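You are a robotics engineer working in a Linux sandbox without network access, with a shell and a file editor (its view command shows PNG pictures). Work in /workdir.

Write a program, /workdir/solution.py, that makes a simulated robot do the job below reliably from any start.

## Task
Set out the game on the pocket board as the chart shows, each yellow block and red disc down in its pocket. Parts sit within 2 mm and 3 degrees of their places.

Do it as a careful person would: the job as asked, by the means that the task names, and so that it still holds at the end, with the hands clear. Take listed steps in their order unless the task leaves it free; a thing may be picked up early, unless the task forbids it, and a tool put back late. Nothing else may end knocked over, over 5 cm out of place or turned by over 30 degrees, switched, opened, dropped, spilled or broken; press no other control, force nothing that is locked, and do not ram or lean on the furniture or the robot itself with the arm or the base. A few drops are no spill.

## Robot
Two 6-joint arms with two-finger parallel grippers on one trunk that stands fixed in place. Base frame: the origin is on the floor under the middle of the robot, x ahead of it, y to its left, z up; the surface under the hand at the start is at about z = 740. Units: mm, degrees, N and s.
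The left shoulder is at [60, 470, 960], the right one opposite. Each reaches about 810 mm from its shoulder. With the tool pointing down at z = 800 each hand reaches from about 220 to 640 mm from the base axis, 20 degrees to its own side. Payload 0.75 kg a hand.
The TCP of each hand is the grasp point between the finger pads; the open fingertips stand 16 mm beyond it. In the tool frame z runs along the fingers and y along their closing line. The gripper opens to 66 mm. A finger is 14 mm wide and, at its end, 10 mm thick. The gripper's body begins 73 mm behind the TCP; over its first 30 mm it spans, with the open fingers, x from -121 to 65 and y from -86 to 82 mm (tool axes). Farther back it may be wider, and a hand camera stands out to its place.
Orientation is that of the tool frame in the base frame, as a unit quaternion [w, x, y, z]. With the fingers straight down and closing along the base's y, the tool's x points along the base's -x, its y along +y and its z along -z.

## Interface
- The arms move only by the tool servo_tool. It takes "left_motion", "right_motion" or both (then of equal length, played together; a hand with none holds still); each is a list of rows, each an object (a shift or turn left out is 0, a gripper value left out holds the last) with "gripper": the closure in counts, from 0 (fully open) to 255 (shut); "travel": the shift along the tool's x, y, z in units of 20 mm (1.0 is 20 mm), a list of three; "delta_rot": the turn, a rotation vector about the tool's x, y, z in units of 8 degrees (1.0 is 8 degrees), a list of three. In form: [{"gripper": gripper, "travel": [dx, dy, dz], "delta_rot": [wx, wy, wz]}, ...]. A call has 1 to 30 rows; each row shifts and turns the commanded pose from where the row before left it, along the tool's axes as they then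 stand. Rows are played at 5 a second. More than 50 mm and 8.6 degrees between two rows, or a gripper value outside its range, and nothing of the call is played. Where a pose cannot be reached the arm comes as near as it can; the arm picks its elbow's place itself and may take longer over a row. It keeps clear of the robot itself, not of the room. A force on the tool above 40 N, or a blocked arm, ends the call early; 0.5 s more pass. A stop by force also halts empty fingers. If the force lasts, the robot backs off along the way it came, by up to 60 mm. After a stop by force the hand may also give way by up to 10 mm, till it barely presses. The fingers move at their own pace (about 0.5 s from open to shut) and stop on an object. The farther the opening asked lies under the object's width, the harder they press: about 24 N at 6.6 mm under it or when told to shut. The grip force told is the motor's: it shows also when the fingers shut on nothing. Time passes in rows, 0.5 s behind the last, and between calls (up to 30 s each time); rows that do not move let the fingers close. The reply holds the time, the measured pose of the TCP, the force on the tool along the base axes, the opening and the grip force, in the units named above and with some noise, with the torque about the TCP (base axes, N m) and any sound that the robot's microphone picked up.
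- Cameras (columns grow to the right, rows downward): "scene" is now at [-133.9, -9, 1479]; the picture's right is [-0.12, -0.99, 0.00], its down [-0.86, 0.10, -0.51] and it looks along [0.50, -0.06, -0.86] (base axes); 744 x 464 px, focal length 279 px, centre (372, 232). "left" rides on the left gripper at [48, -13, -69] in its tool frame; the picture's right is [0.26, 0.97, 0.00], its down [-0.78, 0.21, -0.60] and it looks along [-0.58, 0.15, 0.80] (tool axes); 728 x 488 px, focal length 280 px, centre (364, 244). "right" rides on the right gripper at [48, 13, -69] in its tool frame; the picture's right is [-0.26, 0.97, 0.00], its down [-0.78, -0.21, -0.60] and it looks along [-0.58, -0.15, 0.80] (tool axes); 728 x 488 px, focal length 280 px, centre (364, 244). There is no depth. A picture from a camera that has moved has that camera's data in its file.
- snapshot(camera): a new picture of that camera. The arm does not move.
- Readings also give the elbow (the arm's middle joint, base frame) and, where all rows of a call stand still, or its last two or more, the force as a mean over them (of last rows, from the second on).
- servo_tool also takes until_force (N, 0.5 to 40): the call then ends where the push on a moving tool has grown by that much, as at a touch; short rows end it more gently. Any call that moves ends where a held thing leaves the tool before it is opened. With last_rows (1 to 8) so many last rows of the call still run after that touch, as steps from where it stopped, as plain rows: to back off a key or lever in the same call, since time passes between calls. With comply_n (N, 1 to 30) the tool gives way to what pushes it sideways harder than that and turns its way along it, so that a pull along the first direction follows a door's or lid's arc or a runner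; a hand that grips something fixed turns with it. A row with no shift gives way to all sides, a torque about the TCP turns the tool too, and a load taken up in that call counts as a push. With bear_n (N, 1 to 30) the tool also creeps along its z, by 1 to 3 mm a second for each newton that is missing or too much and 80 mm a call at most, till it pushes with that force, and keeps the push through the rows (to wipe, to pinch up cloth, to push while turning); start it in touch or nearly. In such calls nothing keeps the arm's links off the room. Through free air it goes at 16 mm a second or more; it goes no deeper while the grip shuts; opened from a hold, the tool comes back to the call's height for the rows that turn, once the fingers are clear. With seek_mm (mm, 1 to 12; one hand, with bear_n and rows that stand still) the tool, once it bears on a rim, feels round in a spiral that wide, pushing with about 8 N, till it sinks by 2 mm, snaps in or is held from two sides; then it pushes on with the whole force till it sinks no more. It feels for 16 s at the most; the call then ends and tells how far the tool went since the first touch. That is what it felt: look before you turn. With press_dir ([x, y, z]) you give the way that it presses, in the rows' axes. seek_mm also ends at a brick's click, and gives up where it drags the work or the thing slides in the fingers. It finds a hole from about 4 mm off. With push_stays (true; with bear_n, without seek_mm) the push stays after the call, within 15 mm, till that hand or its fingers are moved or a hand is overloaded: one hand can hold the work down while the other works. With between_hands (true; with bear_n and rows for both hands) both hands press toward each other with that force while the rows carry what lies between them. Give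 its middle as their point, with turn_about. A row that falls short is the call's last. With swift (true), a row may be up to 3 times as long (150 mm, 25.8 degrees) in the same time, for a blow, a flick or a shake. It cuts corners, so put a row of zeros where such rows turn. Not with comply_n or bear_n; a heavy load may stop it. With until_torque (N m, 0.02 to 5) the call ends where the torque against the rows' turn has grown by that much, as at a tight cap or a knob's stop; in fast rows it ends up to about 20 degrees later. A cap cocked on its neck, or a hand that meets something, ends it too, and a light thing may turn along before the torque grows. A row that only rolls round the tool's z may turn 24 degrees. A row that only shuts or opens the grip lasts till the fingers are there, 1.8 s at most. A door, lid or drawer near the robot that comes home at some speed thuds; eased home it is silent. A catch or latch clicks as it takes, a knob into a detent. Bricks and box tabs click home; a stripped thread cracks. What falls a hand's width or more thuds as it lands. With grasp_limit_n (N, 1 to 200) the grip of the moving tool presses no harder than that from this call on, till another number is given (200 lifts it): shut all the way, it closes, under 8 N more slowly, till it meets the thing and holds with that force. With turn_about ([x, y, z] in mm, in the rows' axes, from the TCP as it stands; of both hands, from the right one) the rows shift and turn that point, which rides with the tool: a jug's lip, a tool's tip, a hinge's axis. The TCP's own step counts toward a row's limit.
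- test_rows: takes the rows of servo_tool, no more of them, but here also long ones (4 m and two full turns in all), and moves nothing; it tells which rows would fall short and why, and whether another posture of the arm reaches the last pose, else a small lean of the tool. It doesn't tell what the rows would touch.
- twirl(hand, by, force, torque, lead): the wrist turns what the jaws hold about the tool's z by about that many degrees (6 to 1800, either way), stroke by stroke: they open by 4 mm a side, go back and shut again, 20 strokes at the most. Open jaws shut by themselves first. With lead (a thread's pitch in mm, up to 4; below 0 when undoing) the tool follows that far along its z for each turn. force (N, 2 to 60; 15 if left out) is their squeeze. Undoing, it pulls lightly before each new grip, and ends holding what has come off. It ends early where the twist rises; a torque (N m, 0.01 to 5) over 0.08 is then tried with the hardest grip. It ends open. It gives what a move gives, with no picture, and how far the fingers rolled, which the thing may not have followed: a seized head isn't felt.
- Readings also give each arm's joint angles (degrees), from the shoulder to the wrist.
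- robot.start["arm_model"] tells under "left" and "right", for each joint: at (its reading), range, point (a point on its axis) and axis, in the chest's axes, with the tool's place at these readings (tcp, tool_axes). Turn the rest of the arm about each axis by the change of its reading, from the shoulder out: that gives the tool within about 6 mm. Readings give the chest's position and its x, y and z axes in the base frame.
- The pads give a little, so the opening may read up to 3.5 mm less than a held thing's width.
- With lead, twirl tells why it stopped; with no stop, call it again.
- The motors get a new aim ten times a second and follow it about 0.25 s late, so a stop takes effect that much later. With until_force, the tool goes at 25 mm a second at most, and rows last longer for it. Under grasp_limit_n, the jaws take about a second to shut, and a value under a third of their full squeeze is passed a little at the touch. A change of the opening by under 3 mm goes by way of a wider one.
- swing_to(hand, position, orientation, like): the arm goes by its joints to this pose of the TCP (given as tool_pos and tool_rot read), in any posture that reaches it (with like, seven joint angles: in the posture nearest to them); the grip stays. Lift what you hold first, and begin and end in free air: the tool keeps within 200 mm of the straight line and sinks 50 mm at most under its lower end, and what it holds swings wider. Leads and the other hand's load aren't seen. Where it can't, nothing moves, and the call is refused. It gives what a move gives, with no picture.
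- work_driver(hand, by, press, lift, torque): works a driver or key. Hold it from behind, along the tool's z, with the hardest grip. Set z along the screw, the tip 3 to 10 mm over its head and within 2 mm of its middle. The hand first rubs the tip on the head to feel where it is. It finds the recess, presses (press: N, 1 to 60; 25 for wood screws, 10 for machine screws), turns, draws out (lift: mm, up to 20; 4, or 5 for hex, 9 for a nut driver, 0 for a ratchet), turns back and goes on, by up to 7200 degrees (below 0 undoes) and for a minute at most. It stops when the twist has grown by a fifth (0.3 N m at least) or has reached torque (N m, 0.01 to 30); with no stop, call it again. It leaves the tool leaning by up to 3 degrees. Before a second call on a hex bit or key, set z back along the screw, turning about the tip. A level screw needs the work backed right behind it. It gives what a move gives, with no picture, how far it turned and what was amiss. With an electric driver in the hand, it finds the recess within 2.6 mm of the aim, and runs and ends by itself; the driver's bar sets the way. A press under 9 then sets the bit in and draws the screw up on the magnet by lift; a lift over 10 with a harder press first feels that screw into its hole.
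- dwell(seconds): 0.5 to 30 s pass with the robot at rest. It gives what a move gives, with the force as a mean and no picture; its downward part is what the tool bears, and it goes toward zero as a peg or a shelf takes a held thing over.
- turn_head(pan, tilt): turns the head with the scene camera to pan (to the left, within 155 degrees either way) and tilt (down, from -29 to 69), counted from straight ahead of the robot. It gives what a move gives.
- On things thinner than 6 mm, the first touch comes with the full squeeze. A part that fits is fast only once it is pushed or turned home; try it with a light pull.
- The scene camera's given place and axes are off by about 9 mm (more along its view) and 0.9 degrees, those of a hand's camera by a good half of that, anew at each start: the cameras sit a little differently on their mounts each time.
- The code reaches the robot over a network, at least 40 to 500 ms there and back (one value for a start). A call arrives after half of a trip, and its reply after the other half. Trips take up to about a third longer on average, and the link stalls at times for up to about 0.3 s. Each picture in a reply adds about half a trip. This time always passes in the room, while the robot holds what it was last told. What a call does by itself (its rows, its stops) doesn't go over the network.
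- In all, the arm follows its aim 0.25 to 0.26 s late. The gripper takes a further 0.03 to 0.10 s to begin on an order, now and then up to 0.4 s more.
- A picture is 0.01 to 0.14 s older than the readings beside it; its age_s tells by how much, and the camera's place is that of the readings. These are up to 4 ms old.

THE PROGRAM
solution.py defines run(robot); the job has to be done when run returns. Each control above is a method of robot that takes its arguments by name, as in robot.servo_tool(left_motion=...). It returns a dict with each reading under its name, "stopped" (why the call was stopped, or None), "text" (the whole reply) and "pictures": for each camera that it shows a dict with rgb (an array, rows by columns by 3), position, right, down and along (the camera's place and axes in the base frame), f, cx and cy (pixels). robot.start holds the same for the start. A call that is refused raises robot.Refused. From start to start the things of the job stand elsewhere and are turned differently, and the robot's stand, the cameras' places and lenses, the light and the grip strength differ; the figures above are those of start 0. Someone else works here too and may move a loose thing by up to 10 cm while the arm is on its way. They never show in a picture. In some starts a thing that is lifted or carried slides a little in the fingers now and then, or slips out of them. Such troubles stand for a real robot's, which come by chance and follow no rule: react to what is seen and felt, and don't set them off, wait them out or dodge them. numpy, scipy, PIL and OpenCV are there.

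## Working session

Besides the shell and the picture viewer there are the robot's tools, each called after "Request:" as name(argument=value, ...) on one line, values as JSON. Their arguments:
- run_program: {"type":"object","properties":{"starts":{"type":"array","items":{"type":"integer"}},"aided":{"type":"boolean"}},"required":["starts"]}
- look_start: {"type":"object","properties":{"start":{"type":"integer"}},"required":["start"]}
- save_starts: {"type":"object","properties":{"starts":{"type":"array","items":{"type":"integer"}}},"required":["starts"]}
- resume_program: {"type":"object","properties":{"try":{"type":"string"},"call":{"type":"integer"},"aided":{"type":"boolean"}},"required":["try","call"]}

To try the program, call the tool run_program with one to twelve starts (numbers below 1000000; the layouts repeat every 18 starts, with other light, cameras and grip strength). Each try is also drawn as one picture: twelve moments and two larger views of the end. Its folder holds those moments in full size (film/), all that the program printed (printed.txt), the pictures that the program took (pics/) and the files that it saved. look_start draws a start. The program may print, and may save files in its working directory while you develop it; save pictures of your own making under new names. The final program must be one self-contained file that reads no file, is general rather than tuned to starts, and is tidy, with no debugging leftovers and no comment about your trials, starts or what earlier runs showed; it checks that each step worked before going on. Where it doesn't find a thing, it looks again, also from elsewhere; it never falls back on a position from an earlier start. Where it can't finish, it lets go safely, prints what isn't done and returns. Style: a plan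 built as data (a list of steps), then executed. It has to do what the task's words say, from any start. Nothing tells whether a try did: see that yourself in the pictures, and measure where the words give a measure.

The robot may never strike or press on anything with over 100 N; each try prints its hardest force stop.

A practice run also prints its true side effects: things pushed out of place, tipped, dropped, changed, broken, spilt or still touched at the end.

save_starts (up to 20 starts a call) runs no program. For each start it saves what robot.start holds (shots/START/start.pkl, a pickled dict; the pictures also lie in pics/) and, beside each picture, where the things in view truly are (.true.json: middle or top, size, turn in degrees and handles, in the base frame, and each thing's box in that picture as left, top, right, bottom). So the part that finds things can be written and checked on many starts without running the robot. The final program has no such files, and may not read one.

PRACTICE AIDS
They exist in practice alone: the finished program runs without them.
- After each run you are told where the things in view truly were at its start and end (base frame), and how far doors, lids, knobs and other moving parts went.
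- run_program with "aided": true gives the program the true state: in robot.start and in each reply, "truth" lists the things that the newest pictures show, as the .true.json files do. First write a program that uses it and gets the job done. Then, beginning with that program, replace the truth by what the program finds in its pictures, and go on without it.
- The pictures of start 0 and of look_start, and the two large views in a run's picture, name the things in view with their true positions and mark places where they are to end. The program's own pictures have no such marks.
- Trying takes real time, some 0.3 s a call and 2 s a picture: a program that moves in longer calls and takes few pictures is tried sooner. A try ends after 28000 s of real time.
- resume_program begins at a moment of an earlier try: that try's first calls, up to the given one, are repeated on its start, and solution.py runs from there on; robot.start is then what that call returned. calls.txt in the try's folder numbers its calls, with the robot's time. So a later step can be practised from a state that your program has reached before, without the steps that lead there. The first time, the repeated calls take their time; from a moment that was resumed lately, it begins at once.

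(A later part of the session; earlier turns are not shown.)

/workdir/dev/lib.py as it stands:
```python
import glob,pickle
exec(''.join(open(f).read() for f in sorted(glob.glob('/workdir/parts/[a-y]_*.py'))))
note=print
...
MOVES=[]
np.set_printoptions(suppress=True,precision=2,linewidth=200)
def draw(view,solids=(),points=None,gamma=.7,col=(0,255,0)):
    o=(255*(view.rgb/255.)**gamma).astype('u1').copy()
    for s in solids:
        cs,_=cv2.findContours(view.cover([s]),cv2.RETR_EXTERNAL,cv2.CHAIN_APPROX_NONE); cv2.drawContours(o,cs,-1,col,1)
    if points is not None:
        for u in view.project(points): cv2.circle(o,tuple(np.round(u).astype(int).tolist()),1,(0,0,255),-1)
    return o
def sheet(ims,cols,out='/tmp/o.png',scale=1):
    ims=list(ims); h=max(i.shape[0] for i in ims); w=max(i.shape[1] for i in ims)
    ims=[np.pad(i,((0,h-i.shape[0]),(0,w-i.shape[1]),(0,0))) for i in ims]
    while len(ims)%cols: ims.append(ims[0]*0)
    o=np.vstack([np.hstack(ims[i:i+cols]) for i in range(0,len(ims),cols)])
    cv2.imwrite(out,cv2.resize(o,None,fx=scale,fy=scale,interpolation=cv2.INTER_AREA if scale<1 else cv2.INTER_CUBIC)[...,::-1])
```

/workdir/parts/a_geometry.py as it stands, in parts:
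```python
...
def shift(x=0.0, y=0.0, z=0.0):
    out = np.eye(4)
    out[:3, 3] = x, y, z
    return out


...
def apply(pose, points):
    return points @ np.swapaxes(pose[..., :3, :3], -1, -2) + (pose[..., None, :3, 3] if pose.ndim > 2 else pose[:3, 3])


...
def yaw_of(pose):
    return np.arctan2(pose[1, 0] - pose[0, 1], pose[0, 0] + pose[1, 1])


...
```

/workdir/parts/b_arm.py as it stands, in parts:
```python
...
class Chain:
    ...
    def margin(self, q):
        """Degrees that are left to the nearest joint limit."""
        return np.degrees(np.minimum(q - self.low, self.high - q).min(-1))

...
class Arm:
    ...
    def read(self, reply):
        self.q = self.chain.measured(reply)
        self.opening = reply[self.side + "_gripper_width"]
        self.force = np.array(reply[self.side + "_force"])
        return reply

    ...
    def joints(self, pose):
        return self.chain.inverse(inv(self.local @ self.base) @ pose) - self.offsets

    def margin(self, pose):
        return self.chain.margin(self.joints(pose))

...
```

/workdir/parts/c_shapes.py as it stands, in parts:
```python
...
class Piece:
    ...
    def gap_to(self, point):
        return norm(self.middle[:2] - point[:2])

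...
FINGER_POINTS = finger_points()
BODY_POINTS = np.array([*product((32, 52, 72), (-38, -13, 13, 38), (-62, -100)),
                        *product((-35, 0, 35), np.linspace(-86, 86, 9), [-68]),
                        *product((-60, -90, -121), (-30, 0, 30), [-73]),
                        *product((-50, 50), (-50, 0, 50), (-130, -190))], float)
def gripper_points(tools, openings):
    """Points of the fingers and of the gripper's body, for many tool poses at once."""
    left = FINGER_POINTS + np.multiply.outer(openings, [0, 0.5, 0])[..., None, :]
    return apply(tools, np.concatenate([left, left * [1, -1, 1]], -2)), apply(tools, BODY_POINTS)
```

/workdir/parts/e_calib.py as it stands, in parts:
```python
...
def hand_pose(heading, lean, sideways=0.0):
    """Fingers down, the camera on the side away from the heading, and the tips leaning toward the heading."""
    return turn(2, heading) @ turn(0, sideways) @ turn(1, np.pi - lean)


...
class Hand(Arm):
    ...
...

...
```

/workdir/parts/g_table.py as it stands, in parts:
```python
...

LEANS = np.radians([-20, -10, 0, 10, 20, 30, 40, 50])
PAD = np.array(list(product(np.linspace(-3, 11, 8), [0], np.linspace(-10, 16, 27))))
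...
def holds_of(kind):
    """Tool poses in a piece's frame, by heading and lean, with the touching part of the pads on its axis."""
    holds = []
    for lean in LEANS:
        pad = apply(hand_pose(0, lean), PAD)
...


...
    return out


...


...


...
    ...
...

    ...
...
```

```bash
        lowest = pad[:, 2].min()
        touching = pad[pad[:, 2] < lowest + min(kind.height - kind.tips, 16)]
        holds.append(shift(-touching[:, 0].mean(), 0, kind.tips - lowest) @ hand_pose(0, lean))
    return headings_of(kind)[:, None] @ np.array(holds)


def headings_of(kind):
    return turn(2, np.linspace(0, 2 * np.pi, len(kind.widths), endpoint=False))


HOLDS = {kind: holds_of(kind) for kind in KINDS}


def lifted(tools, height=TRAVEL_HEIGHT):
    out = tools.copy()
    out[..., 2, 3] = np.maximum(out[..., 2, 3], height)
    return out


def hover_of(tools):
    """Poses from which the camera sees what the fingers are about to take."""
    return lifted(tools @ shift(z=-60))


def openings_of(kind, play):
    return np.minimum(np.array(kind.widths) + play, FULL_OPENING)


def clearance(points, obstacles):
    """The least distance, up to 40 mm, from each set of points to the obstacles."""
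    gaps = np.full(points.shape[:-1], 40.0)
    for solid, place in obstacles:
        local = apply(inv(place), points)
        near = ((local > solid.corners.min(0) - 40) & (local < solid.corners.max(0) + 40)).all(-1)
        gaps[near] = np.minimum(gaps[near], solid.distance(local[near]))
    return gaps.min(-1)


@dataclass
class Table:
    """What is known of the things on the table."""
    wanted: dict = field(default_factory=dict)
    fixtures: list = field(default_factory=list)
    pieces: list = field(default_factory=list)

    def obstacles(self, but=None, board=True):
        hulls = [solid for piece in self.pieces if piece is not but for solid in piece.hull()]
        return self.fixtures + hulls + [(BOARD_SHAPE, np.eye(4))] * bool(board)

    def outlines(self, but=None):
        return [solid for piece in self.pieces if piece.known and piece is not but for solid in piece.solids()]

    def is_placed(self, piece):
        return any(kind is piece.kind and piece.sits_in(cell) for cell, kind in self.wanted.items())

    def open_cells(self):
        return [cell for cell, kind in self.wanted.items()
                if not any(piece.kind is kind and piece.sits_in(cell) for piece in self.pieces)]

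    def lacking(self, kind):
        """How many pieces of this kind are still to be found."""
        return list(self.wanted.values()).count(kind) - sum(piece.known and piece.kind is kind for piece in self.pieces)

    def room(self, tools, opening, but=None):
        """Clearance of a gripper that moves above the things."""
        return clearance(np.concatenate(gripper_points(tools, opening), -2), self.obstacles(but))

    def rate(self, hand, tools, openings, piece, place):
        """Costs of the tool poses that hold the piece at this place; infinite where there is no reach or no room."""
        margin = np.minimum(hand.margin(tools), np.minimum(hand.margin(lifted(tools)), hand.margin(hover_of(tools))))
        usable, costs = margin > 2, np.full(margin.shape, np.inf)
        fingers, body = gripper_points(tools[usable], np.broadcast_to(openings, margin.shape)[usable])
        obstacles = self.obstacles(piece, board=not over_board(place))
        floor = BOARD_TOP if over_board(place) else 0
        gaps = np.min([clearance(fingers, obstacles), clearance(body, obstacles) - 3, body[..., 2].min(-1) - floor], 0)
        leans = np.degrees(np.arcsin(tools[usable][:, 2, 0]))
        costs[usable] = (((leans + 8) / 15) ** 2 + (np.maximum(16 - margin[usable], 0) / 6) ** 2
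                         + np.where(gaps > 1.5, (np.maximum(11 - gaps, 0) / 2.5) ** 2, np.inf))
        return costs

    def grasps(self, hand, piece, place=None):
        """Tool poses by heading and lean, and their costs, for taking the piece or for putting it at a place."""
        kind, play = piece.kind, PICK_PLAY if place is None else RELEASE_PLAY
        there = piece if place is None else Piece(kind, place)
        height = there.middle[2] - kind.height / 2
        if over_board(there.pose):
            height = max(height, BOARD_TOP + 2 - kind.tips)
        tools = shift(*there.middle[:2], height) @ turn(2, yaw_of(there.pose)) @ HOLDS[kind]
        return tools, self.rate(hand, tools, openings_of(kind, play)[:, None], piece, there.pose)

    def lean_costs(self, hand, piece, place=None):
        if place is not None and any(other.gap_to(place[:3, 3]) < 52 for other in self.pieces if other is not piece):
            return np.full(len(LEANS), np.inf)
        return self.grasps(hand, piece, place)[1].min(0)

    def free_spots(self, piece, distance):
        """Clear places on the table beside the board, those of least distance(point) first."""
        points = np.array(list(product(range(-200, 241, 25), range(-225, 226, 25), [1.0])))
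        points = points[clearance(points[:, None], self.obstacles(piece)) >= 40]
        spots = [shift(x, y) for x, y, _ in sorted(points, key=distance)]
        return [spot for spot in spots if all(other.gap_to(spot[:3, 3]) > 75 for other in self.pieces if other is not piece)]


# ---------------------------------------------------------------- the plan

RELAY_COST = 25.0


def plan_relay(table, hands, piece, target):
    """Two carries by way of a free spot, for a piece that no hand can take straight to its target."""
    picks = [table.lean_costs(hand, piece) for hand in hands]
    places = [table.lean_costs(hand, piece, target) for hand in hands]
    spots = table.free_spots(piece, lambda point: max(norm(point - hand.shoulder)for hand in hands))[:24:2]
    best, carries = np.inf, []
    for spot, yaw in product(spots, np.radians([0, 45] if piece.kind is BLOCK else [0])):
        spot = spot @ turn(2, yaw)
        there = [table.lean_costs(hand, piece, spot) for hand in hands]
        first, second = np.add(picks, there).min(1), np.add(there, places).min(1)
        if first.min() + second.min() < best:
            best, carries = first.min() + second.min(), [(hands[first.argmin()], spot), (hands[second.argmin()], target)]
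    return best, carries


def plan_next(table, hands):
    """The next piece to be placed and its carries as (hand, place): discs before blocks, far cells before near."""
    loose = [piece for piece in table.pieces if piece.known and not table.is_placed(piece)]
    cells = sorted(table.open_cells(), key=lambda cell: (KINDS.index(table.wanted[cell]), -cell[0]))
    targets = [seat_pose(table.wanted[cell], cell) for cell in cells]
    picks = [[table.lean_costs(hand, piece) for hand in hands] for piece in loose]
    costs = np.full((len(cells), len(loose), len(hands)), np.inf)
    ranks = np.full(costs.shape[:2], 1e6)
    for (i, cell), (j, piece) in product(enumerate(cells), enumerate(loose)):
        if piece.kind is table.wanted[cell]:
            costs[i, j] = np.add(picks[j], [table.lean_costs(hand, piece, targets[i]) for hand in hands]).min(1)
            ranks[i, j] = min(costs[i, j].min(), RELAY_COST + min(np.min(picks[j]), 100)) + piece.gap_to(targets[i][:3, 3]) / 200
    for i, j in zip(*linear_sum_assignment(ranks)):
        best, carries = costs[i, j].min(), [(hands[costs[i, j].argmin()], targets[i])]
        if best > RELAY_COST and loose[j].kind is table.wanted[cells[i]]:
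            relay, two = plan_relay(table, hands, loose[j], targets[i])
            best, carries = (relay, two) if relay + RELAY_COST / 2 < best else (best, carries)
        if best < np.inf:
            note("next", loose[j].kind.colour, loose[j].pose[:2, 3], cells[i], "%.1f" % best, [(hand.side, place[:2, 3]) for hand, place in carries])  # DEV
            return loose[j], carries
    return None, []


def plan_carries(table, hands):
    """The steps that fill the open cells, worked out on a copy of the table."""
    originals = {replace(piece): piece for piece in table.pieces}
    trial, steps = replace(table, pieces=list(originals)), []
    while True:
        piece, carries = plan_next(trial, hands)
        if piece is None:
            return steps
        for hand, place in carries:
            steps += [("pick", hand, originals[piece], place),
                      ("insert" if over_board(place) else "set_down", hand, place),
                      ("check", hand, originals[piece])]
            piece.pose = place
E
cat > parts/h_job.py <<'E'


# ---------------------------------------------------------------- the steps

HEAD_POSES = [(0, 50), (20, 50), (-20, 50), (0, 38), (0, 62)]
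RUN_UP = np.radians([1.0, 0, 0, 1.5, 0, 1.5])


class Job:
    """The steps that a plan is made of. Each raises Trouble when it has not worked."""

    def __init__(self, robot):
        self.robot, self.table = robot, Table()
        self.hands = [Hand(robot, side) for side in ("left", "right")]
        self.scene_base = np.eye(4)

    def execute(self, plan):
        for action, *arguments in plan:
            note("--", _Robot.calls, action, *[getattr(a, "side", None) or (a.kind.colour + str(a.pose[:2, 3]) if isinstance(a, Piece) else a[:2, 3] if isinstance(a, np.ndarray) else a) for a in arguments])  # DEV
            getattr(self, action)(*arguments)

    # -------- getting about

    def travel(self, hand, goal):
        """Takes the hand to a pose above the things, the other hand having made way."""
        for other in self.hands:
            if other is not hand and not other.parked:
                self.park(other)
        self.cross(hand, goal)
        hand.parked = False

    def cross(self, hand, goal):
        hand.local = np.eye(4)
        for height in TRAVEL_HEIGHT + np.array([0, 30, 60, 100, 140]):
            stops = [lifted(hand.tool(), height), lifted(goal, height), goal]
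            if self.table.room(hand.tool(hand.line(*stops[:2], 15)), hand.opening, hand.load).min() > 20:
                break
        for stop in stops:
            if stop is goal or norm(stop[:3, 3] - hand.tool()[:3, 3]) > 5 and norm(stop - goal) > 0:
                hand.move(stop, step=25 if hand.load else 35)

    def park(self, hand):
        if not hand.parked:
            self.cross(hand, hand.base @ shift(300, 400 * np.sign(hand.chain.shoulder[1]), 1050) @ hand_pose(0, 0))
            hand.parked = True

    def viewpoints(self, hand, point, distance, room=20):
        poses = hand.aimed_at(point, distance)
        return poses[(self.table.room(poses, FULL_OPENING) > room) & (poses[:, 2, 3] > 75)]

    def go_to_see(self, hand, point, distance, room=20):
        """Takes the hand to an upright pose that shows the point and is not far from how it stands."""
        poses = self.viewpoints(hand, point, distance, room)
        if not len(poses):
            raise Trouble(f"the {hand.side} hand cannot get a view of a place")
        joints = hand.joints(poses)
        costs = 30 * (1 + poses[:, 2, 2]) + abs(joints - hand.q)[:, 5] + np.maximum(20 - hand.chain.margin(joints), 0) / 5
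        self.travel(hand, poses[costs.argmin()])

    # -------- looking

    def scene_view(self):
        picture = self.robot.snapshot(camera="scene")["pictures"]["scene"]
        keep("view", side="scene", pose=self.scene_base @ camera_pose(picture), f=picture["f"])  # DEV
        return View(picture, self.scene_base @ camera_pose(picture))

    def find_board_and_chart(self):
        for pan, tilt in HEAD_POSES:
            self.robot.turn_head(pan=pan, tilt=tilt)
            self.scene_base = shift(-450, 0, -TABLE_HEIGHT)
            view = self.scene_view()
            score, rough = search_board(view, 340, 30)
            board = fit_board(view, rough, spread((5, 5, 0.01), (0.01, 0.01, 2)), (2, 1.5)).pose
            self.scene_base, view.pose = inv(board) @ self.scene_base, inv(board) @ view.pose
            chart = read_chart(view) if score > 0.6 else None
            note("scene", score, to_six(inv(self.scene_base)) / spread(1, 1), chart and ("".join(k.colour[0] for _, k in sorted(chart[0].items())), to_six(chart[1]) / spread(1, 1)))  # DEV
            if chart:
                self.table.wanted = chart[0]
                self.table.fixtures = [(CHART_SHAPE, chart[1]), (ROBOT_STAND, self.scene_base)]
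                for hand in self.hands:
                    hand.base = self.scene_base
                return
        raise Trouble("the board and the chart were not found")

    def calibrate(self, hand):
        top = np.array([0, 0, BOARD_TOP])
        for distance in (260, 320, 220):
            self.go_to_see(hand, top, distance, room=39)
            if hand.sight_board():
                break
        else:
            raise Trouble(f"the {hand.side} camera does not find the board")
        for _ in range(3):
            for pose in hand.most_varied(self.viewpoints(hand, top, 220, room=35), 6 - len(hand.sightings)):
                self.travel(hand, pose)
                hand.sight_board()
        if len(hand.sightings) < 4:
            raise Trouble(f"the {hand.side} camera does not see the board well enough")
        self.table.fixtures[1] = (ROBOT_STAND, hand.base)

    def add_patches(self, view):
        """Notes the patches of colour that may be pieces. Gives the known pieces that a patch bears out."""
        table, borne_out = self.table, []
        chart, place = table.fixtures[0]
        for kind in KINDS:
            for strength, point in spot_patches(view, kind):
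                same = [piece for piece in table.pieces if piece.kind is kind and piece.gap_to(point) < 30]
                borne_out += same
                if not same and not chart.cuts(apply(inv(place), view.eye), apply(inv(place), point[None]), -8)[0]:
                    table.pieces.append(Piece(kind, shift(*point[:2]), promise=strength - norm(point) / 2000))
        return borne_out

    def survey(self):
        """Looks the table over with the head camera; a piece that no longer shows has to be measured anew."""
        self.table.pieces = [piece for piece in self.table.pieces if piece.known]
        before = list(self.table.pieces)
        borne_out = self.add_patches(self.scene_view())
        for piece in before:
            piece.known = piece in borne_out
        note("survey", *["%s%s%.2f%s" % (p.kind.colour[0], p.pose[:2, 3].round(), p.promise, "K" * p.known) for p in self.table.pieces])  # DEV

    def sweep(self, hand, point):
        """Looks with a hand's camera for pieces that the head camera does not show."""
        if any(self.table.lacking(kind) > 0 for kind in KINDS) and len(self.viewpoints(hand, point, 280)):
            self.go_to_see(hand, point, 280)
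            self.add_patches(hand.look())

    def measure(self, view, piece):
        """Brings what is known of a piece up to date. Tells whether it is there."""
        found = locate_piece(view, piece.kind, piece.middle, self.table.outlines(piece))
        if found:
            piece.pose, piece.known = found.pose, True
            self.table.pieces = [other for other in self.table.pieces
                                 if other.known or other.kind is not piece.kind or other.gap_to(piece.middle) > 40]
        return bool(found)

    def inspect(self, piece):
        """Takes a close look at a patch of colour, and from another side if that shows no piece."""
        table = self.table
        hand = min(self.hands, key=lambda hand: norm(piece.middle - hand.shoulder))
        if piece.known or piece not in table.pieces or table.lacking(piece.kind) <= 0:
            return
        for distance in (170, 200):
            poses = self.viewpoints(hand, piece.middle, distance)
            if not len(poses):
                continue
            if distance == 170:
                self.go_to_see(hand, piece.middle, distance)
            else:
                self.travel(hand, poses[(poses[:, :3, 0] @ hand.tool()[:3, 0] + 3 * poses[:, 2, 2]).argmin()])
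            view = hand.look_near_board(table.outlines())
            for other in [piece] + table.pieces:
                if other is piece or (not other.known and other in table.pieces and view.shows_well(other.middle)):
                    self.measure(view, other)
            if piece.known:
                return
        table.pieces.remove(piece)

    # -------- handling

    def pick(self, hand, piece, place):
        table, kind = self.table, piece.kind
        onward = table.lean_costs(hand, piece, place)

        def best_hold():
            tools, costs = table.grasps(hand, piece)
            costs = costs + onward + 0.3 * abs(hand.joints(tools) - hand.q)[..., 5]
            heading, lean = np.unravel_index(costs.argmin(), costs.shape)
            if costs[heading, lean] == np.inf:
                raise Trouble(f"there is no way to take a {kind.name}")
            note("hold", heading, np.degrees(LEANS[lean]).round(), "cost %.1f" % costs[heading, lean])  # DEV
            return tools[heading, lean], heading

        grasp, heading = best_hold()
        hand.set_opening(openings_of(kind, PICK_PLAY)[heading])
        self.travel(hand, hover_of(grasp))
        expected = piece.middle
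        if not self.measure(hand.look(), piece) or piece.gap_to(expected) > 15:
            piece.known = False
            raise Trouble(f"a {kind.name} is not where it was")
        grasp, heading = best_hold()
        if abs(hand.opening - openings_of(kind, PICK_PLAY)[heading]) > 3:
            hand.set_opening(openings_of(kind, PICK_PLAY)[heading])
        hand.move(lifted(grasp, TRAVEL_HEIGHT - 10), step=10)
        hand.move(shift(z=16) @ grasp, step=8, free=False)
        hand.move(grasp, step=4, free=False)
        miss = hand.tool()[:3, 3] - grasp[:3, 3]
        note("grasp miss", miss, hand.force)  # DEV
        if 1.2 < miss[2] < 5:
            hand.nudge([0, 0, -miss[2]])
            miss = hand.tool()[:3, 3] - grasp[:3, 3]
            note("grasp miss", miss, hand.force)  # DEV
        if miss[2] > 4 or norm(miss[:2]) > 6:
            piece.known = False
            raise Trouble(f"the fingers did not get down round a {kind.name}")
        hand.set_opening(0)
        note("width", hand.opening)  # DEV
        hand.grip, hand.grip_width = inv(hand.tool()) @ piece.pose, kind.widths[heading]
        hand.grip[1, 3] = 0
        if not hand.holds():
            piece.known = False
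            hand.set_opening(openings_of(kind, PICK_PLAY)[heading])
            raise Trouble(f"the fingers did not close well on a {kind.name}")
        hand.load = piece
        hand.move(lifted(hand.tool()), step=10)
        hand.check_load()

    def carry(self, hand, place):
        """Brings the load over a place. Gives the pose that it is to have there."""
        piece = hand.load
        places = place @ headings_of(piece.kind)
        tools = places @ inv(hand.grip)
        costs = self.table.rate(hand, tools, hand.grip_width + RELEASE_PLAY, piece, place)
        best = (costs + 0.3 * abs(hand.joints(tools) - hand.q)[:, 5]).argmin()
        if costs[best] == np.inf:
            raise Trouble(f"there is no way to put down a {piece.kind.name}")
        note("carry", "cost %.1f margin %.0f" % (costs[best], hand.margin(tools[best])))  # DEV
        self.travel(hand, lifted(tools[best]))
        hand.check_load()
        return places[best]

    def measure_grip(self, hand):
        """Sees the board and the load in one picture. The load can slide and swivel between the pads."""
        piece = hand.load
        piece.pose = hand.carried()
        view = hand.look_near_board(self.table.outlines())
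        fit = settle_piece(view, piece.kind, hand.carried(), inv(hand.grip) @ shift(3, 0, 10), spread((3, 1, 2), (0.7, 3, 0.7)))
        note("in hand", fit.sought, fit.agreeing, to_six(inv(hand.carried()) @ fit.pose) / spread(1, 1))  # DEV
        if fit.share > 0.5:
            hand.grip = inv(hand.tool()) @ fit.pose
        return fit.share > 0.5

    def insert(self, hand, place):
        """Lines the load up just over its pocket and lowers it; after a touch on the rim it starts afresh."""
        kind = hand.load.kind
        place = self.carry(hand, place)
        depth, bias, measured = kind.mouth - kind.seat, np.zeros(2), False

        def over(height):
            return shift(*bias, height) @ place @ inv(hand.grip)

        def miss():
            hand.check_load()
            return hand.carried()[:3, 3] - place[:3, 3]

        for attempt in range(24):
            if attempt:
                hand.move(shift(z=12) @ hand.tool(), step=4, free=False)
                hand.move(hand.tool(hand.joints(over(46)) + RUN_UP), step=10)
                hand.move(over(46), step=3)
            hand.move(over(20), step=8)
            measured = measured or self.measure_grip(hand)
            hand.move(over(depth + 2.5), step=2.5, free=False)
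            off = miss()
            note("gate", attempt, off, hand.force, bias)  # DEV
            if abs(off[:2]).max() > kind.tolerance + 0.05 * attempt:
                bias = np.clip(bias - 0.4 * off[:2], -1.5, 1.5)
                continue
            hand.nudge([*-0.6 * off[:2], depth - 3.5 - off[2]])
            note("lower", miss(), hand.force)  # DEV
            for _ in range(2):
                if miss()[2] > 1 and hand.force[2] < 5:
                    hand.nudge([0, 0, -2])
                    note("push", miss(), hand.force)  # DEV
            if miss()[2] < depth - 2.5:
                return self.let_go(hand)
            measured = False
        raise Trouble(f"a {kind.name} does not go into its pocket")

    def set_down(self, hand, place):
        place = self.carry(hand, place)
        hand.move(shift(z=16) @ place @ inv(hand.grip), step=8)
        hand.move(place @ inv(hand.grip), step=3, free=False)
        for _ in range(3):
            if hand.force[2] < 4 and hand.carried()[2, 3] > -3:
                hand.nudge([0, 0, -2])
        note("down", hand.carried()[:3, 3] - place[:3, 3], hand.force)  # DEV
        self.let_go(hand)

    def let_go(self, hand):
        hand.relax()
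        hand.load.pose, hand.load = hand.carried(), None
        hand.set_opening(hand.opening + RELEASE_PLAY + 1)
        hand.move(shift(z=15) @ hand.tool(), step=3, free=False)
        hand.move(lifted(hand.tool()), step=10)

    def check(self, hand, piece):
        """Makes sure that the piece which the hand has just let go lies as it should."""
        expected = piece.middle
        hand.set_opening(FULL_OPENING)
        hand.move(lifted(shift(*expected - hand.tool()[:3, 3]) @ hand.tool() @ shift(z=-80)), step=10)
        piece.known = self.measure(hand.look_near_board(self.table.outlines()), piece)
        if not piece.known or piece.gap_to(expected) > 15 or over_board(piece.pose) and not self.table.is_placed(piece):
            raise Trouble(f"a {piece.kind.name} does not lie as it should")

    def recover(self, hand):
        """Frees the hand after trouble: what it still holds is set down on a clear spot."""
        if hand.parked:
            return
        hand.relax()
        if hand.load and not hand.holds():
            self.table.pieces.remove(hand.load)
            hand.load = None
        hand.move(lifted(hand.tool()), step=8, free=False)
        if hand.load:
            piece, here = hand.load, hand.tool()[:3, 3]
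            spots = self.table.free_spots(piece, lambda point: norm(point - here) + norm(point - hand.shoulder))[:40]
            costs = [self.table.rate(hand, spot @ headings_of(piece.kind) @ inv(hand.grip), hand.grip_width + RELEASE_PLAY, piece, spot).min()
                     for spot in spots]
            self.set_down(hand, spots[np.argmin(costs)])
            piece.known = False

    def doubt(self):
        for piece in self.table.pieces:
            piece.known = False

    # -------- plans

    def plan_clearing(self):
        return [(action, hand) for action in ("recover", "park") for hand in self.hands]

    def plan_set_up(self):
        steps = [] if self.table.wanted else [("find_board_and_chart",)]
        return steps + [("survey",)] + [("calibrate", hand) for hand in self.hands if len(hand.sightings) < 4]

    def plan_inspection(self):
        """Close looks at the most promising patches, side by side, and then at the others."""
        patches = sorted((piece for piece in self.table.pieces if not piece.known), key=lambda piece: -piece.promise)
        likely = [piece for kind in KINDS for piece in [p for p in patches if p.kind is kind][:max(self.table.lacking(kind), 0)]]
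        likely.sort(key=lambda piece: piece.middle[1])
        return [("inspect", piece) for piece in likely + [piece for piece in patches if piece not in likely]]

    def plan_sweep(self):
        return [("sweep", self.hands[y < 0], np.array([x, y, 0.0])) for x, y in
                ((-130, 200), (170, 200), (0, 1), (170, -200), (-130, -200))]


def run(robot):
    job = Job(robot)
    for _ in range(25):
        try:
            job.execute(job.plan_clearing())
            job.execute(job.plan_set_up())
            job.execute(job.plan_inspection())
            job.execute(job.plan_sweep())
            job.execute(job.plan_inspection())
            plan = plan_carries(job.table, job.hands)
            if not plan:
                break
            job.execute(plan)
        except (Trouble, robot.Refused) as trouble:
            print(f"Looking again: {trouble}.")
            note("TROUBLE", _Robot.calls, trouble)  # DEV
    job.execute(job.plan_clearing())
    left = job.table.open_cells()
    print(f"Not done: {left}" if left or not job.table.wanted else "The game is set out.")
E
python3 - <<'E'
p='/workdir/parts/e_calib.py'; s=open(p).read()
s=s.replace('''np.eye(4), 0.0

''','''np.eye(4), 0.0
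        self.parked = False

    @property
    def shoulder(self):
        return apply(self.base, self.chain.shoulder)

    def carried(self):
        return self.tool() @ self.grip

    def holds(self):
        return -4.5 < self.opening - self.grip_width < 2.5

    def check_load(self):
        if not self.holds():
            raise Trouble(f"a {self.load.kind.name} has slipped from the fingers")

''',1)
open(p,'w').write(s)
p='/workdir/parts/c_shapes.py'; s=open(p).read()
s=s.replace("    known: bool = False\n","    known: bool = False\n    promise: float = 1.0\n")
s=s.replace("when it is held\n","when it is held\n    tolerance: float  # how far off its pocket's middle it may be before it is lowered\n").replace("tips=5.0)","tips=5.0, tolerance=1.2)").replace("tips=14.5)","tips=14.5, tolerance=0.75)")
open(p,'w').write(s)
p='/workdir/parts/d_view.py'; s=open(p).read()
s=s.replace('''    def cover(self, solids):''','''    def shows_well(self, point):
        around = point + 30 * np.r_[np.eye(3), -np.eye(3)[:2]]
        return norm(point - self.eye) < 230 and self.inside(self.project(around)).all() and not self.hidden(around).any()

    def cover(self, solids):''')
open(p,'w').write(s)
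p='/workdir/dev/devlog.py'; s=open(p).read()
s=s.replace("keep('start', reply=robot.start)","keep('start', reply={k: v for k, v in robot.start.items() if k != 'pictures'})")
s=s.replace("if k != 'text' or r.get('stopped') or 'time_s' not in r or 'sound' in r['text'] or 'hear' in r['text']})","if k != 'pictures' and (k != 'truth' or r.get('pictures')) and (k != 'text' or r.get('stopped') or 'sound' in r['text'] or 'hear' in r['text'])})\n            if r.get('stopped'):\n                note('STOP', _Robot.calls, r['text'][:400].replace(chr(10), ' | '))")
s=s.replace("            return r\n","""            if r.get('pictures') and self.truth and kw.get('camera') == 'scene':
                note('truth', *['%s%s' % (t['name'][:1], (*map(int, t['centre']), int(t['yaw']), t['tilt'])) for t in self.truth if t['name'] in ('thick disc', 'glued block', 'game chart')])
            return r
""")
open(p,'w').write(s)
p='/workdir/dev/lib.py'; s=open(p).read()
s=s.replace("np.set_printoptions","note=print\nkeep=lambda *a,**k:None\nMOVES=[]\nnp.set_printoptions",1)
open(p,'w').write(s)
E
cat > dev/build.sh <<'E'
#!/bin/bash
# usage: build.sh [final | extra.py]
cd /workdir
if [ "$1" = final ]; then cat parts/[a-y]_*.py | grep -v '# DEV$' > solution.py
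else cat parts/[a-y]_*.py $1 dev/devlog.py > solution.py; fi
python3 -m py_compile solution.py && wc -l solution.py
rm -rf __pycache__
E
cat > dev/w4.py <<'E'
from lib import *
import time,sys
L=pickle.load(open('layouts.pkl','rb'))
for s in range(18):
    S=pickle.load(open(f'/workdir/shots/{s}/start.pkl','rb'))
    class R: start=S
    hands=[Hand(R,x) for x in ('left','right')]
    b=L[s]['board']; base=shift(-b[0],-b[1],-740)
    for h in hands: h.base=base
    T=Table({c:(DISC if k=='D' else BLOCK) for c,k in zip(CELLS,'BBDDDBBDB')},[(ROBOT_STAND,base)],[])
    for t in L[s]['things']:
        P=base@shift(*t['centre'][:2],740)
        if 'chart' in t['name']: T.fixtures.append((CHART_SHAPE,P@turn(2,np.radians(t['yaw']+90))@shift(0,45)))
        else: T.pieces.append(Piece(DISC if 'disc' in t['name'] else BLOCK,P@turn(2,np.radians(t['yaw'])),True))
    out=[]
    note=lambda *a:out.append(a[1][0]+a[4]+''.join(x[0][0].upper() for x in a[5]))
    t0=time.time(); plan=plan_carries(T,hands)
    print(s,len(T.pieces),len(out),*out,'%.1fs'%(time.time()-t0))
E
cd dev; python3 w4.py
```

```text
next red [  59.13 -143.26] (1, 0) 0.0 [('right', array([62.,  0.]))]
next red [ -98.87 -209.26] (0, -1) 1.3 [('right', array([  0., -62.]))]
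next red [148.13 195.74] (0, 0) 1.8 [('left', array([0., 0.]))]
next red [-27.87 217.74] (-1, 1) 0.0 [('left', array([-62.,  62.]))]
next yellow [ 129.13 -230.26] (1, -1) 0.0 [('right', array([ 62., -62.]))]
next yellow [ 67.13 143.74] (1, 1) 1.3 [('right', array([62., 62.]))]
next yellow [ 52.13 262.74] (0, 1) 0.1 [('left', array([ 0., 62.]))]
next yellow [ -19.87 -126.26] (-1, -1) 0.0 [('right', array([-62., -62.]))]
next yellow [158.13 -12.26] (-1, 0) 0.0 [('right', array([-62.,   0.]))]
0 9 0 2.8s
next red [  78.24 -176.05] (1, 0) 0.0 [('right', array([62.,  0.]))]
next red [ -23.76 -168.05] (0, -1) 0.0 [('right', array([  0., -62.]))]
next red [ 62.24 307.95] (0, 0) 2.0 [('left', array([0., 0.]))]
next red [-51.76 277.95] (-1, 1) 0.1 [('left', array([-62.,  62.]))]
next yellow [149.24 -64.05] (1, -1) 0.0 [('right', array([ 62., -62.]))]
next yellow [125.24 145.95] (1, 1) 1.3 [('left', array([62., 62.]))]
next yellow [ 61.24 189.95] (0, 1) 0.2 [('left', array([ 0., 62.]))]
next yellow [ 192.24 -228.05] (-1, -1) 0.0 [('right', array([-62., -62.]))]
next yellow [152.24  61.95] (-1, 0) 0.7 [('right', array([-62.,   0.]))]
1 9 0 2.7s
next red [ 253.23 -182.45] (1, 0) 0.0 [('right', array([62.,  0.]))]
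next red [  76.23 -132.45] (0, -1) 0.0 [('right', array([  0., -62.]))]
next red [135.23  85.55] (0, 0) 2.9 [('right', array([0., 0.]))]
next red [ 57.23 133.55] (-1, 1) 0.0 [('left', array([-62.,  62.]))]
next yellow [165.23 -87.45] (1, -1) 0.0 [('right', array([ 62., -62.]))]
next yellow [138.23 153.55] (1, 1) 1.3 [('left', array([62., 62.]))]
next yellow [ 40.23 313.55] (0, 1) 0.2 [('left', array([ 0., 62.]))]
next yellow [ 158.23 -154.45] (-1, -1) 0.0 [('right', array([-62., -62.]))]
next yellow [132.23   0.55] (-1, 0) 0.0 [('right', array([-62.,   0.]))]
2 9 0 2.7s
next red [ 114.66 -176.3 ] (1, 0) 0.0 [('right', array([62.,  0.]))]
next red [ -61.34 -168.3 ] (0, -1) 0.0 [('right', array([  0., -62.]))]
next red [207.66 222.7 ] (0, 0) 8.0 [('left', array([0., 0.]))]
next red [-35.34 291.7 ] (-1, 1) 1.4 [('left', array([-62.,  62.]))]
next yellow [ 210.66 -219.3 ] (1, -1) 0.0 [('right', array([ 62., -62.]))]
next yellow [ 70.66 158.7 ] (1, 1) 0.0 [('right', array([62., 62.]))]
next yellow [-44.34 204.7 ] (0, 1) 1.0 [('right', array([ 0., 62.]))]
next yellow [  23.66 -246.3 ] (-1, -1) 0.0 [('right', array([-62., -62.]))]
next yellow [  34.66 -149.3 ] (-1, 0) 0.0 [('right', array([-62.,   0.]))]
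3 9 0 2.6s
next red [ 171.72 -237.23] (1, 0) 0.0 [('right', array([62.,  0.]))]
next red [  -6.28 -127.23] (0, -1) 0.0 [('right', array([  0., -62.]))]
next red [  91.72 -145.23] (0, 0) 0.0 [('right', array([0., 0.]))]
next red [-84.28 222.77] (-1, 1) 0.2 [('left', array([-62.,  62.]))]
next yellow [151.72  18.77] (1, -1) 7.1 [('right', array([ 62., -62.]))]
next yellow [ 42.72 302.77] (0, 1) 4.7 [('left', array([ 0., 62.]))]
next yellow [  43.72 -232.23] (-1, -1) 0.0 [('right', array([-62., -62.]))]
next yellow [147.72 126.77] (-1, 0) 10.6 [('left', array([-62.,   0.]))]
4 9 0 3.3s
next red [ 127.78 -196.57] (1, 0) 0.0 [('right', array([62.,  0.]))]
next red [-114.22 -216.57] (0, -1) 1.3 [('right', array([  0., -62.]))]
next red [200.78 232.43] (0, 0) 1.3 [('left', array([0., 0.]))]
next red [-51.22 176.43] (-1, 1) 0.0 [('left', array([-62.,  62.]))]
next yellow [142.78  47.43] (1, -1) 5.5 [('right', array([ 62., -62.]))]
next yellow [134.78 128.43] (1, 1) 1.3 [('left', array([62., 62.]))]
next yellow [ 50.78 187.43] (0, 1) 0.0 [('left', array([ 0., 62.]))]
next yellow [ -99.22 -145.57] (-1, -1) 0.5 [('right', array([-62., -62.]))]
next yellow [-56.22 290.43] (-1, 0) 0.5 [('left', array([-62.,   0.]))]
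5 9 0 2.5s
next red [  24.28 -189.64] (0, -1) 0.0 [('right', array([  0., -62.]))]
next red [ 18.28 259.36] (0, 0) 0.4 [('left', array([0., 0.]))]
next red [-54.72 142.36] (-1, 1) 0.0 [('left', array([-62.,  62.]))]
next yellow [152.28 -98.64] (1, -1) 3.5 [('right', array([ 62., -62.]))]
next yellow [176.28 207.36] (1, 1) 1.3 [('left', array([62., 62.]))]
next yellow [ 65.28 157.36] (0, 1) 0.0 [('left', array([ 0., 62.]))]
next yellow [-106.72 -206.64] (-1, -1) 0.0 [('right', array([-62., -62.]))]
next yellow [121.28 319.36] (-1, 0) 0.0 [('left', array([-62.,   0.]))]
6 9 0 6.2s
next red [ 245.19 -204.89] (1, 0) 1.0 [('right', array([62.,  0.]))]
next red [ -82.81 -198.89] (0, -1) 0.0 [('right', array([  0., -62.]))]
next red [142.19 206.11] (0, 0) 1.3 [('left', array([0., 0.]))]
next red [-43.81 181.11] (-1, 1) 0.0 [('left', array([-62.,  62.]))]
next yellow [154.19 -35.89] (1, -1) 1.3 [('right', array([ 62., -62.]))]
next yellow [143.19  68.11] (1, 1) 5.7 [('left', array([62., 62.]))]
next yellow [ 46.19 186.11] (0, 1) 0.0 [('left', array([ 0., 62.]))]
next yellow [  32.19 -197.89] (-1, -1) 0.0 [('right', array([-62., -62.]))]
next yellow [ -4.81 249.11] (-1, 0) 0.4 [('left', array([-62.,   0.]))]
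7 9 0 2.3s
next red [221.16 139.73] (1, 0) 6.6 [('left', array([62.,  0.]))]
next red [  44.16 -223.27] (0, -1) 0.0 [('right', array([  0., -62.]))]
next red [-116.84 -180.27] (0, 0) 0.0 [('right', array([0., 0.]))]
next red [ 19.16 175.73] (-1, 1) 0.0 [('left', array([-62.,  62.]))]
next yellow [148.16 -96.27] (1, -1) 0.0 [('right', array([ 62., -62.]))]
next yellow [152.16 107.73] (1, 1) 2.4 [('left', array([62., 62.]))]
next yellow [ 85.16 264.73] (0, 1) 0.0 [('left', array([ 0., 62.]))]
next yellow [  89.16 -154.27] (-1, -1) 0.0 [('right', array([-62., -62.]))]
next yellow [138.16  21.73] (-1, 0) 2.1 [('right', array([-62.,   0.]))]
8 9 0 2.4s
next red [  29.51 -153.74] (1, 0) 0.0 [('right', array([62.,  0.]))]
next red [ -68.49 -266.74] (0, -1) 0.0 [('right', array([  0., -62.]))]
next red [112.51 146.26] (0, 0) 1.8 [('left', array([0., 0.]))]
next red [-67.49 174.26] (-1, 1) 0.0 [('left', array([-62.,  62.]))]
next yellow [ 208.51 -174.74] (1, -1) 0.0 [('right', array([ 62., -62.]))]
next yellow [133.51   7.26] (1, 1) 0.0 [('right', array([62., 62.]))]
next yellow [141.51 217.26] (0, 1) 0.1 [('left', array([ 0., 62.]))]
next yellow [  92.51 -197.74] (-1, -1) 0.0 [('right', array([-62., -62.]))]
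next yellow [150.51 -78.74] (-1, 0) 0.0 [('right', array([-62.,   0.]))]
9 9 0 2.6s
next red [128.83  -1.22] (1, 0) 1.9 [('right', array([62.,  0.]))]
next red [  61.83 -196.22] (0, -1) 0.0 [('right', array([  0., -62.]))]
next red [-103.17 -184.22] (0, 0) 0.0 [('right', array([0., 0.]))]
next red [-100.17  178.78] (-1, 1) 0.0 [('left', array([-62.,  62.]))]
next yellow [ 139.83 -191.22] (1, -1) 0.0 [('right', array([ 62., -62.]))]
next yellow [137.83 158.78] (1, 1) 0.6 [('left', array([62., 62.]))]
next yellow [ 77.83 235.78] (0, 1) 0.0 [('left', array([ 0., 62.]))]
next yellow [223.83 203.78] (-1, -1) 5.1 [('left', array([-62., -62.]))]
next yellow [  0.83 186.78] (-1, 0) 0.3 [('left', array([-62.,   0.]))]
10 9 0 2.5s
next red [ 219.75 -153.82] (1, 0) 1.7 [('right', array([62.,  0.]))]
next red [   4.75 -174.82] (0, -1) 0.0 [('right', array([  0., -62.]))]
next red [ 50.75 150.18] (0, 0) 6.1 [('right', array([0., 0.]))]
next red [ 91.75 270.18] (-1, 1) 0.2 [('left', array([-62.,  62.]))]
next yellow [161.75 -67.82] (1, -1) 1.3 [('right', array([ 62., -62.]))]
next yellow [150.75   7.18] (1, 1) 5.9 [('right', array([62., 62.]))]
next yellow [-104.25  253.18] (0, 1) 4.8 [('left', array([ 0., 62.]))]
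next yellow [-134.25 -154.82] (-1, -1) 0.0 [('right', array([-62., -62.]))]
next yellow [142.75 174.18] (-1, 0) 7.6 [('left', array([-62.,   0.]))]
11 9 0 2.0s
next red [  83.85 -156.05] (1, 0) 0.6 [('right', array([62.,  0.]))]
next red [  -6.15 -180.05] (0, -1) 0.0 [('right', array([  0., -62.]))]
next red [ 67.85 137.95] (0, 0) 2.2 [('left', array([0., 0.]))]
next red [-33.15 262.95] (-1, 1) 0.0 [('left', array([-62.,  62.]))]
next yellow [ 154.85 -199.05] (1, -1) 0.0 [('right', array([ 62., -62.]))]
next yellow [ 93.85 276.95] (1, 1) 3.6 [('left', array([62., 62.]))]
next yellow [-36.15 151.95] (0, 1) 0.5 [('left', array([ 0., 62.]))]
next yellow [  68.85 -223.05] (-1, -1) 0.0 [('right', array([-62., -62.]))]
next yellow [-108.15  163.95] (-1, 0) 2.3 [('left', array([-62.,   0.]))]
12 9 0 2.2s
next red [159.33 -14.64] (1, 0) 11.9 [('right', array([62.,  0.]))]
next red [ -76.67 -165.64] (0, -1) 0.0 [('right', array([  0., -62.]))]
next red [ 187.33 -191.64] (0, 0) 1.5 [('right', array([0., 0.]))]
next red [  9.33 194.36] (-1, 1) 0.0 [('left', array([-62.,  62.]))]
next yellow [  60.33 -147.64] (1, -1) 0.6 [('right', array([ 62., -62.]))]
next yellow [181.33 129.36] (1, 1) 7.0 [('left', array([62., 62.]))]
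next yellow [105.33 256.36] (0, 1) 0.0 [('left', array([ 0., 62.]))]
next yellow [ -61.67 -238.64] (-1, -1) 0.0 [('right', array([-62., -62.]))]
next yellow [  -3.67 -171.64] (-1, 0) 0.0 [('right', array([-62.,   0.]))]
13 9 0 2.1s
next red [139.16 153.26] (1, 0) 17.6 [('right', array([62.,  0.]))]
next red [  70.16 -180.74] (0, -1) 0.0 [('right', array([  0., -62.]))]
next red [ -82.84 -159.74] (0, 0) 0.0 [('right', array([0., 0.]))]
next red [-71.84 157.26] (-1, 1) 0.0 [('right', array([-62.,  62.]))]
next yellow [ 169.16 -169.74] (1, -1) 0.0 [('right', array([ 62., -62.]))]
next yellow [162.16   8.26] (1, 1) 1.6 [('right', array([62., 62.]))]
next yellow [ 73.16 177.26] (0, 1) 7.3 [('right', array([ 0., 62.]))]
next yellow [ -12.84 -252.74] (-1, -1) 0.0 [('right', array([-62., -62.]))]
next yellow [-112.84  268.26] (-1, 0) 6.0 [('right', array([-62.,   0.]))]
14 9 0 2.1s
next red [191.7  190.16] (1, 0) 0.0 [('left', array([62.,  0.]))]
next red [ -16.3  -130.84] (0, -1) 0.0 [('right', array([  0., -62.]))]
next red [ -57.3  -215.84] (0, 0) 1.3 [('right', array([0., 0.]))]
next red [ 71.7  197.16] (-1, 1) 0.0 [('left', array([-62.,  62.]))]
next yellow [ 108.7  -142.84] (1, -1) 1.2 [('right', array([ 62., -62.]))]
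next yellow [145.7  -11.84] (1, 1) 3.0 [('left', array([62., 62.]))]
next yellow [-77.3  258.16] (0, 1) 0.0 [('left', array([ 0., 62.]))]
next yellow [  85.7  -237.84] (-1, -1) 0.0 [('right', array([-62., -62.]))]
next yellow [ 150.7  -223.84] (-1, 0) 0.4 [('right', array([-62.,   0.]))]
15 9 0 2.3s
next red [  89.24 -157.34] (1, 0) 0.0 [('right', array([62.,  0.]))]
next red [ -57.76 -184.34] (0, -1) 0.0 [('right', array([  0., -62.]))]
next red [-106.76  230.66] (0, 0) 4.8 [('right', array([0., 0.]))]
next red [120.24 296.66] (-1, 1) 0.2 [('left', array([-62.,  62.]))]
next yellow [  90.24 -230.34] (1, -1) 0.0 [('right', array([ 62., -62.]))]
next yellow [154.24  61.66] (1, 1) 7.0 [('right', array([62., 62.]))]
next yellow [-17.76 232.66] (0, 1) 4.5 [('left', array([ 0., 62.]))]
next yellow [  23.24 -238.34] (-1, -1) 0.0 [('right', array([-62., -62.]))]
next yellow [140.24 154.66] (-1, 0) 7.8 [('left', array([-62.,   0.]))]
16 9 0 2.2s
next red [ 134.51 -169.68] (1, 0) 0.0 [('right', array([62.,  0.]))]
next red [-105.49 -158.68] (0, -1) 0.0 [('right', array([  0., -62.]))]
next red [-21.49 277.32] (0, 0) 1.3 [('left', array([0., 0.]))]
next red [-49.49 179.32] (-1, 1) 0.0 [('left', array([-62.,  62.]))]
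next yellow [ 250.51 -176.68] (1, -1) 3.6 [('right', array([ 62., -62.]))]
next yellow [163.51 172.32] (1, 1) 1.2 [('left', array([62., 62.]))]
next yellow [ 70.51 144.32] (0, 1) 0.0 [('left', array([ 0., 62.]))]
next yellow [  24.51 -157.68] (-1, -1) 0.0 [('right', array([-62., -62.]))]
next yellow [102.51 307.32] (-1, 0) 0.4 [('left', array([-62.,   0.]))]
17 9 0 2.5s
```

```bash
cd /workdir/dev; python3 - <<'E'
s=open('w4.py').read()
s=s.replace("    note=lambda","    lib.note=lambda").replace("import time,sys","import time,sys,lib").replace("for s in range(18):","for s in map(int,sys.argv[1:]) if sys.argv[1:] else range(18):")
s+='''    if sys.argv[1:]:
        done={st[2] for st in plan if st[0]=='pick'}
        for p in T.pieces:
            if p not in done:
                print(p.kind.name,p.pose[:2,3],np.degrees(yaw_of(p.pose)),'chart',T.fixtures[1][1][:2,3],[q.pose[:2,3] for q in T.pieces if q.gap_to(p.middle)<150])
                for h in hands:
                    tools,c=T.grasps(h,p); m=h.margin(tools)
                    print(h.side,norm((p.middle-h.shoulder)[:2]),m.max(0))
                    for i,j in zip(*np.where(m>-3)):
                        f,b=gripper_points(tools[i,j][None],np.array([openings_of(p.kind,16)[i]]))
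                        print('  ',i,np.degrees(LEANS[j]).round(),'m %.0f %.0f %.0f'%(m[i,j],h.margin(lifted(tools[i,j])),h.margin(hover_of(tools[i,j]))),clearance(f,T.obstacles(p)),clearance(b,T.obstacles(p)),b[...,2].min().round(),c[i,j].round(1))
'''
open('w4.py','w').write(s)
E
python3 w4.py 4 6 | head -70
```

```text
4 9 8 r0.0R r0.0R r0.0R r0.2L y7.1R y4.7L y0.0R y10.6L 3.2s
yellow block [255.72 177.77] 37.0 chart [307.58  27.66] [array([255.72, 177.77]), array([147.72, 126.77])]
left 739.6701967769148 [-14.   -14.   -14.   -14.   -14.   -14.   -14.    -6.57]
right 830.6575708437261 [-14. -14. -14. -14. -14. -14. -14. -14.]
6 9 8 r0.0R r0.4L r0.0L y3.5R y1.3L y0.0L y0.0R y0.0L 6.2sTraceback (most recent call last):
  File "/workdir/dev/w4.py", line 23, in <module>
    print(p.kind.name,p.pose[:2,3],np.degrees(yaw_of(p.pose)),'chart',T.fixtures[1][1][:2,3],[q.pose[:2,3] for q in T.pieces if q.gap_to(p.middle)<150])
                                                                      ~~~~~~~~~~^^^
IndexError: list index out of range
```

```bash
cd /workdir; python3 - <<'E'
p='parts/g_table.py'; s=open(p).read()
s=s.replace("LEANS = np.radians([-20, -10, 0, 10, 20, 30, 40, 50])","LEANS = np.radians([-20, -10, 0, 10, 20, 28, 36, 43, 50, 56, 62])")
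s=s.replace('''        pad = apply(hand_pose(0, lean), PAD)
        lowest = pad[:, 2].min()
        touching = pad[pad[:, 2] < lowest + min(kind.height - kind.tips, 16)]
        holds.append(shift(-touching[:, 0].mean(), 0, kind.tips - lowest) @ hand_pose(0, lean))
''','''        pad, body = apply(hand_pose(0, lean), PAD), apply(hand_pose(0, lean), BODY_POINTS)
        lowest = pad[:, 2].min()
        tips = max(kind.tips, min(18 + lowest - body[:, 2].min(), kind.height - 15))
        touching = pad[pad[:, 2] < lowest + min(kind.height - tips, 16)]
        holds.append(shift(-touching[:, 0].mean(), 0, tips - lowest) @ hand_pose(0, lean))
''')
open(p,'w').write(s)
p='parts/c_shapes.py'; s=open(p).read()
s=s.replace("product((32, 52, 72), (-38, -13, 13, 38), (-62, -100))","product((48, 66), (-38, -13, 13, 38), (-68, -100))")
open(p,'w').write(s)
p='dev/w4.py'; s=open(p).read()
s=s.replace("T.fixtures[1][1][:2,3]","T.fixtures[-1][1][:2,3]")
open(p,'w').write(s)
E
cd dev; python3 w4.py 4 6 | head -70
```

```text
4 9 8 r0.0R r0.0R r0.0R r0.2L y6.9R y4.7L y0.0R y10.8L 3.3s
yellow block [255.72 177.77] 37.0 chart [307.58  27.66] [array([255.72, 177.77]), array([147.72, 126.77])]
left 739.6701967769148 [-14.   -14.   -14.   -14.   -14.   -14.   -14.   -14.    -6.57  -3.18  -1.39]
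   3 62.0 m -1 5 -14 [8.87] [32.45] 14.0 inf
right 830.6575708437261 [-14.   -14.   -14.   -14.   -14.   -14.   -14.   -14.   -14.   -14.   -14.44]
6 9 9 r24.0R r0.0R r0.4L r0.0L y3.5R y1.3L y0.0L y0.0R y0.0L 2.2s
```

```bash
cd /workdir/dev; cat >> w4.py <<'E'
                    if h.side=='left':
                        for j in range(7,11): print(np.degrees(h.joints(tools[3,j])),np.degrees(h.joints(hover_of(tools[3,j]))),np.degrees(h.joints(lifted(tools[3,j]))),norm(tools[3,j][:3,3]-h.chain.hand*tools[3,j][:3,2]-h.shoulder))
                        c=h.chain; print(np.degrees(c.low),np.degrees(c.high),np.degrees(c.kink),c.upper,c.fore,c.hand,S['arm_model']['left']['range'])
E
python3 w4.py 4 | head -30; python3 -c "
import json
for c in ('scene','left','right'):
  for t in json.load(open(f'/workdir/shots/4/pics/000_{c}.true.json'))['things']:
    if t['centre'][0]>600 and abs(t['centre'][1])<300: print(c,t)
"
```

```text
4 9 8 r0.0R r0.0R r0.0R r0.2L y6.9R y4.7L y0.0R y10.8L 3.3s
yellow block [255.72 177.77] 37.0 chart [307.58  27.66] [array([255.72, 177.77]), array([147.72, 126.77])]
left 739.6701967769148 [-14.   -14.   -14.   -14.   -14.   -14.   -14.   -14.    -6.57  -3.18  -1.39]
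   3 62.0 m -1 5 -14 [8.87] [32.45] 14.0 inf
[-27.6   82.54  11.22 -22.99  48.5   34.85] [-25.86  59.57  47.19 -30.64  37.62  45.69] [-27.6   77.47  11.22 -21.43  53.19  32.38] 614.1529900443654
[-26.9   76.57  26.95 -35.99  35.    48.23] [-24.81  56.08  57.84 -49.06  28.62  64.34] [-26.9   69.59  30.48 -33.33  37.84  44.92] 600.210517916311
[-26.35  73.18  36.99 -54.07  27.33  66.47] [-24.    54.73  64.14 -70.86  25.18  86.25] [-26.35  66.33  40.38 -49.05  29.49  60.76] 590.6606555508533
[-25.86  71.39  43.22 -76.11  24.52  88.33] [-23.24  54.39  68.85 -93.6   26.05 109.03] [-25.86  65.1   46.53 -69.97  25.39  81.55] 582.4345140834598
[-175.   -104.     25.22  -80.     15.   -175.  ] [175.  70. 178.  80. 126. 175.] 11.218132522096045 305.8187208134911 300.09515157696234 199.73009287536016 [[-175.0, 175.0], [-104.0, 70.0], [0.0, 0.0], [2.0, 178.0], [-175.0, 175.0], [-105.0, 126.0], [-175.0, 175.0]]
right 830.6575708437261 [-14.   -14.   -14.   -14.   -14.   -14.   -14.   -14.   -14.   -14.   -14.44]
scene {'name': 'glued block', 'centre': [686.0, 76.0, 759.0], 'size': [32.0, 32.0, 38.0], 'yaw': 37.0, 'tilt': 0, 'foot_top_z': [740.0, 778.0], 'box': [389, 199, 401, 210]}
scene {'name': 'game chart', 'centre': [741.0, -119.0, 786.0], 'size': [297.0, 213.0, 92.0], 'yaw': -86.0, 'tilt': 0, 'foot_top_z': [740.0, 832.0], 'box': [413, 156, 521, 229]}
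left {'name': 'glued block', 'centre': [686.0, 76.0, 759.0], 'size': [32.0, 32.0, 38.0], 'yaw': 37.0, 'tilt': 0, 'foot_top_z': [740.0, 778.0], 'box': [314, 300, 335, 327]}
left {'name': 'game chart', 'centre': [741.0, -119.0, 786.0], 'size': [297.0, 213.0, 92.0], 'yaw': -86.0, 'tilt': 0, 'foot_top_z': [740.0, 832.0], 'box': [186, 273, 302, 380]}
right {'name': 'glued block', 'centre': [686.0, 76.0, 759.0], 'size': [32.0, 32.0, 38.0], 'yaw': 37.0, 'tilt': 0, 'foot_top_z': [740.0, 778.0]}
right {'name': 'game chart', 'centre': [741.0, -119.0, 786.0], 'size': [297.0, 213.0, 92.0], 'yaw': -86.0, 'tilt': 0, 'foot_top_z': [740.0, 832.0], 'box': [450, 236, 651, 372]}
```

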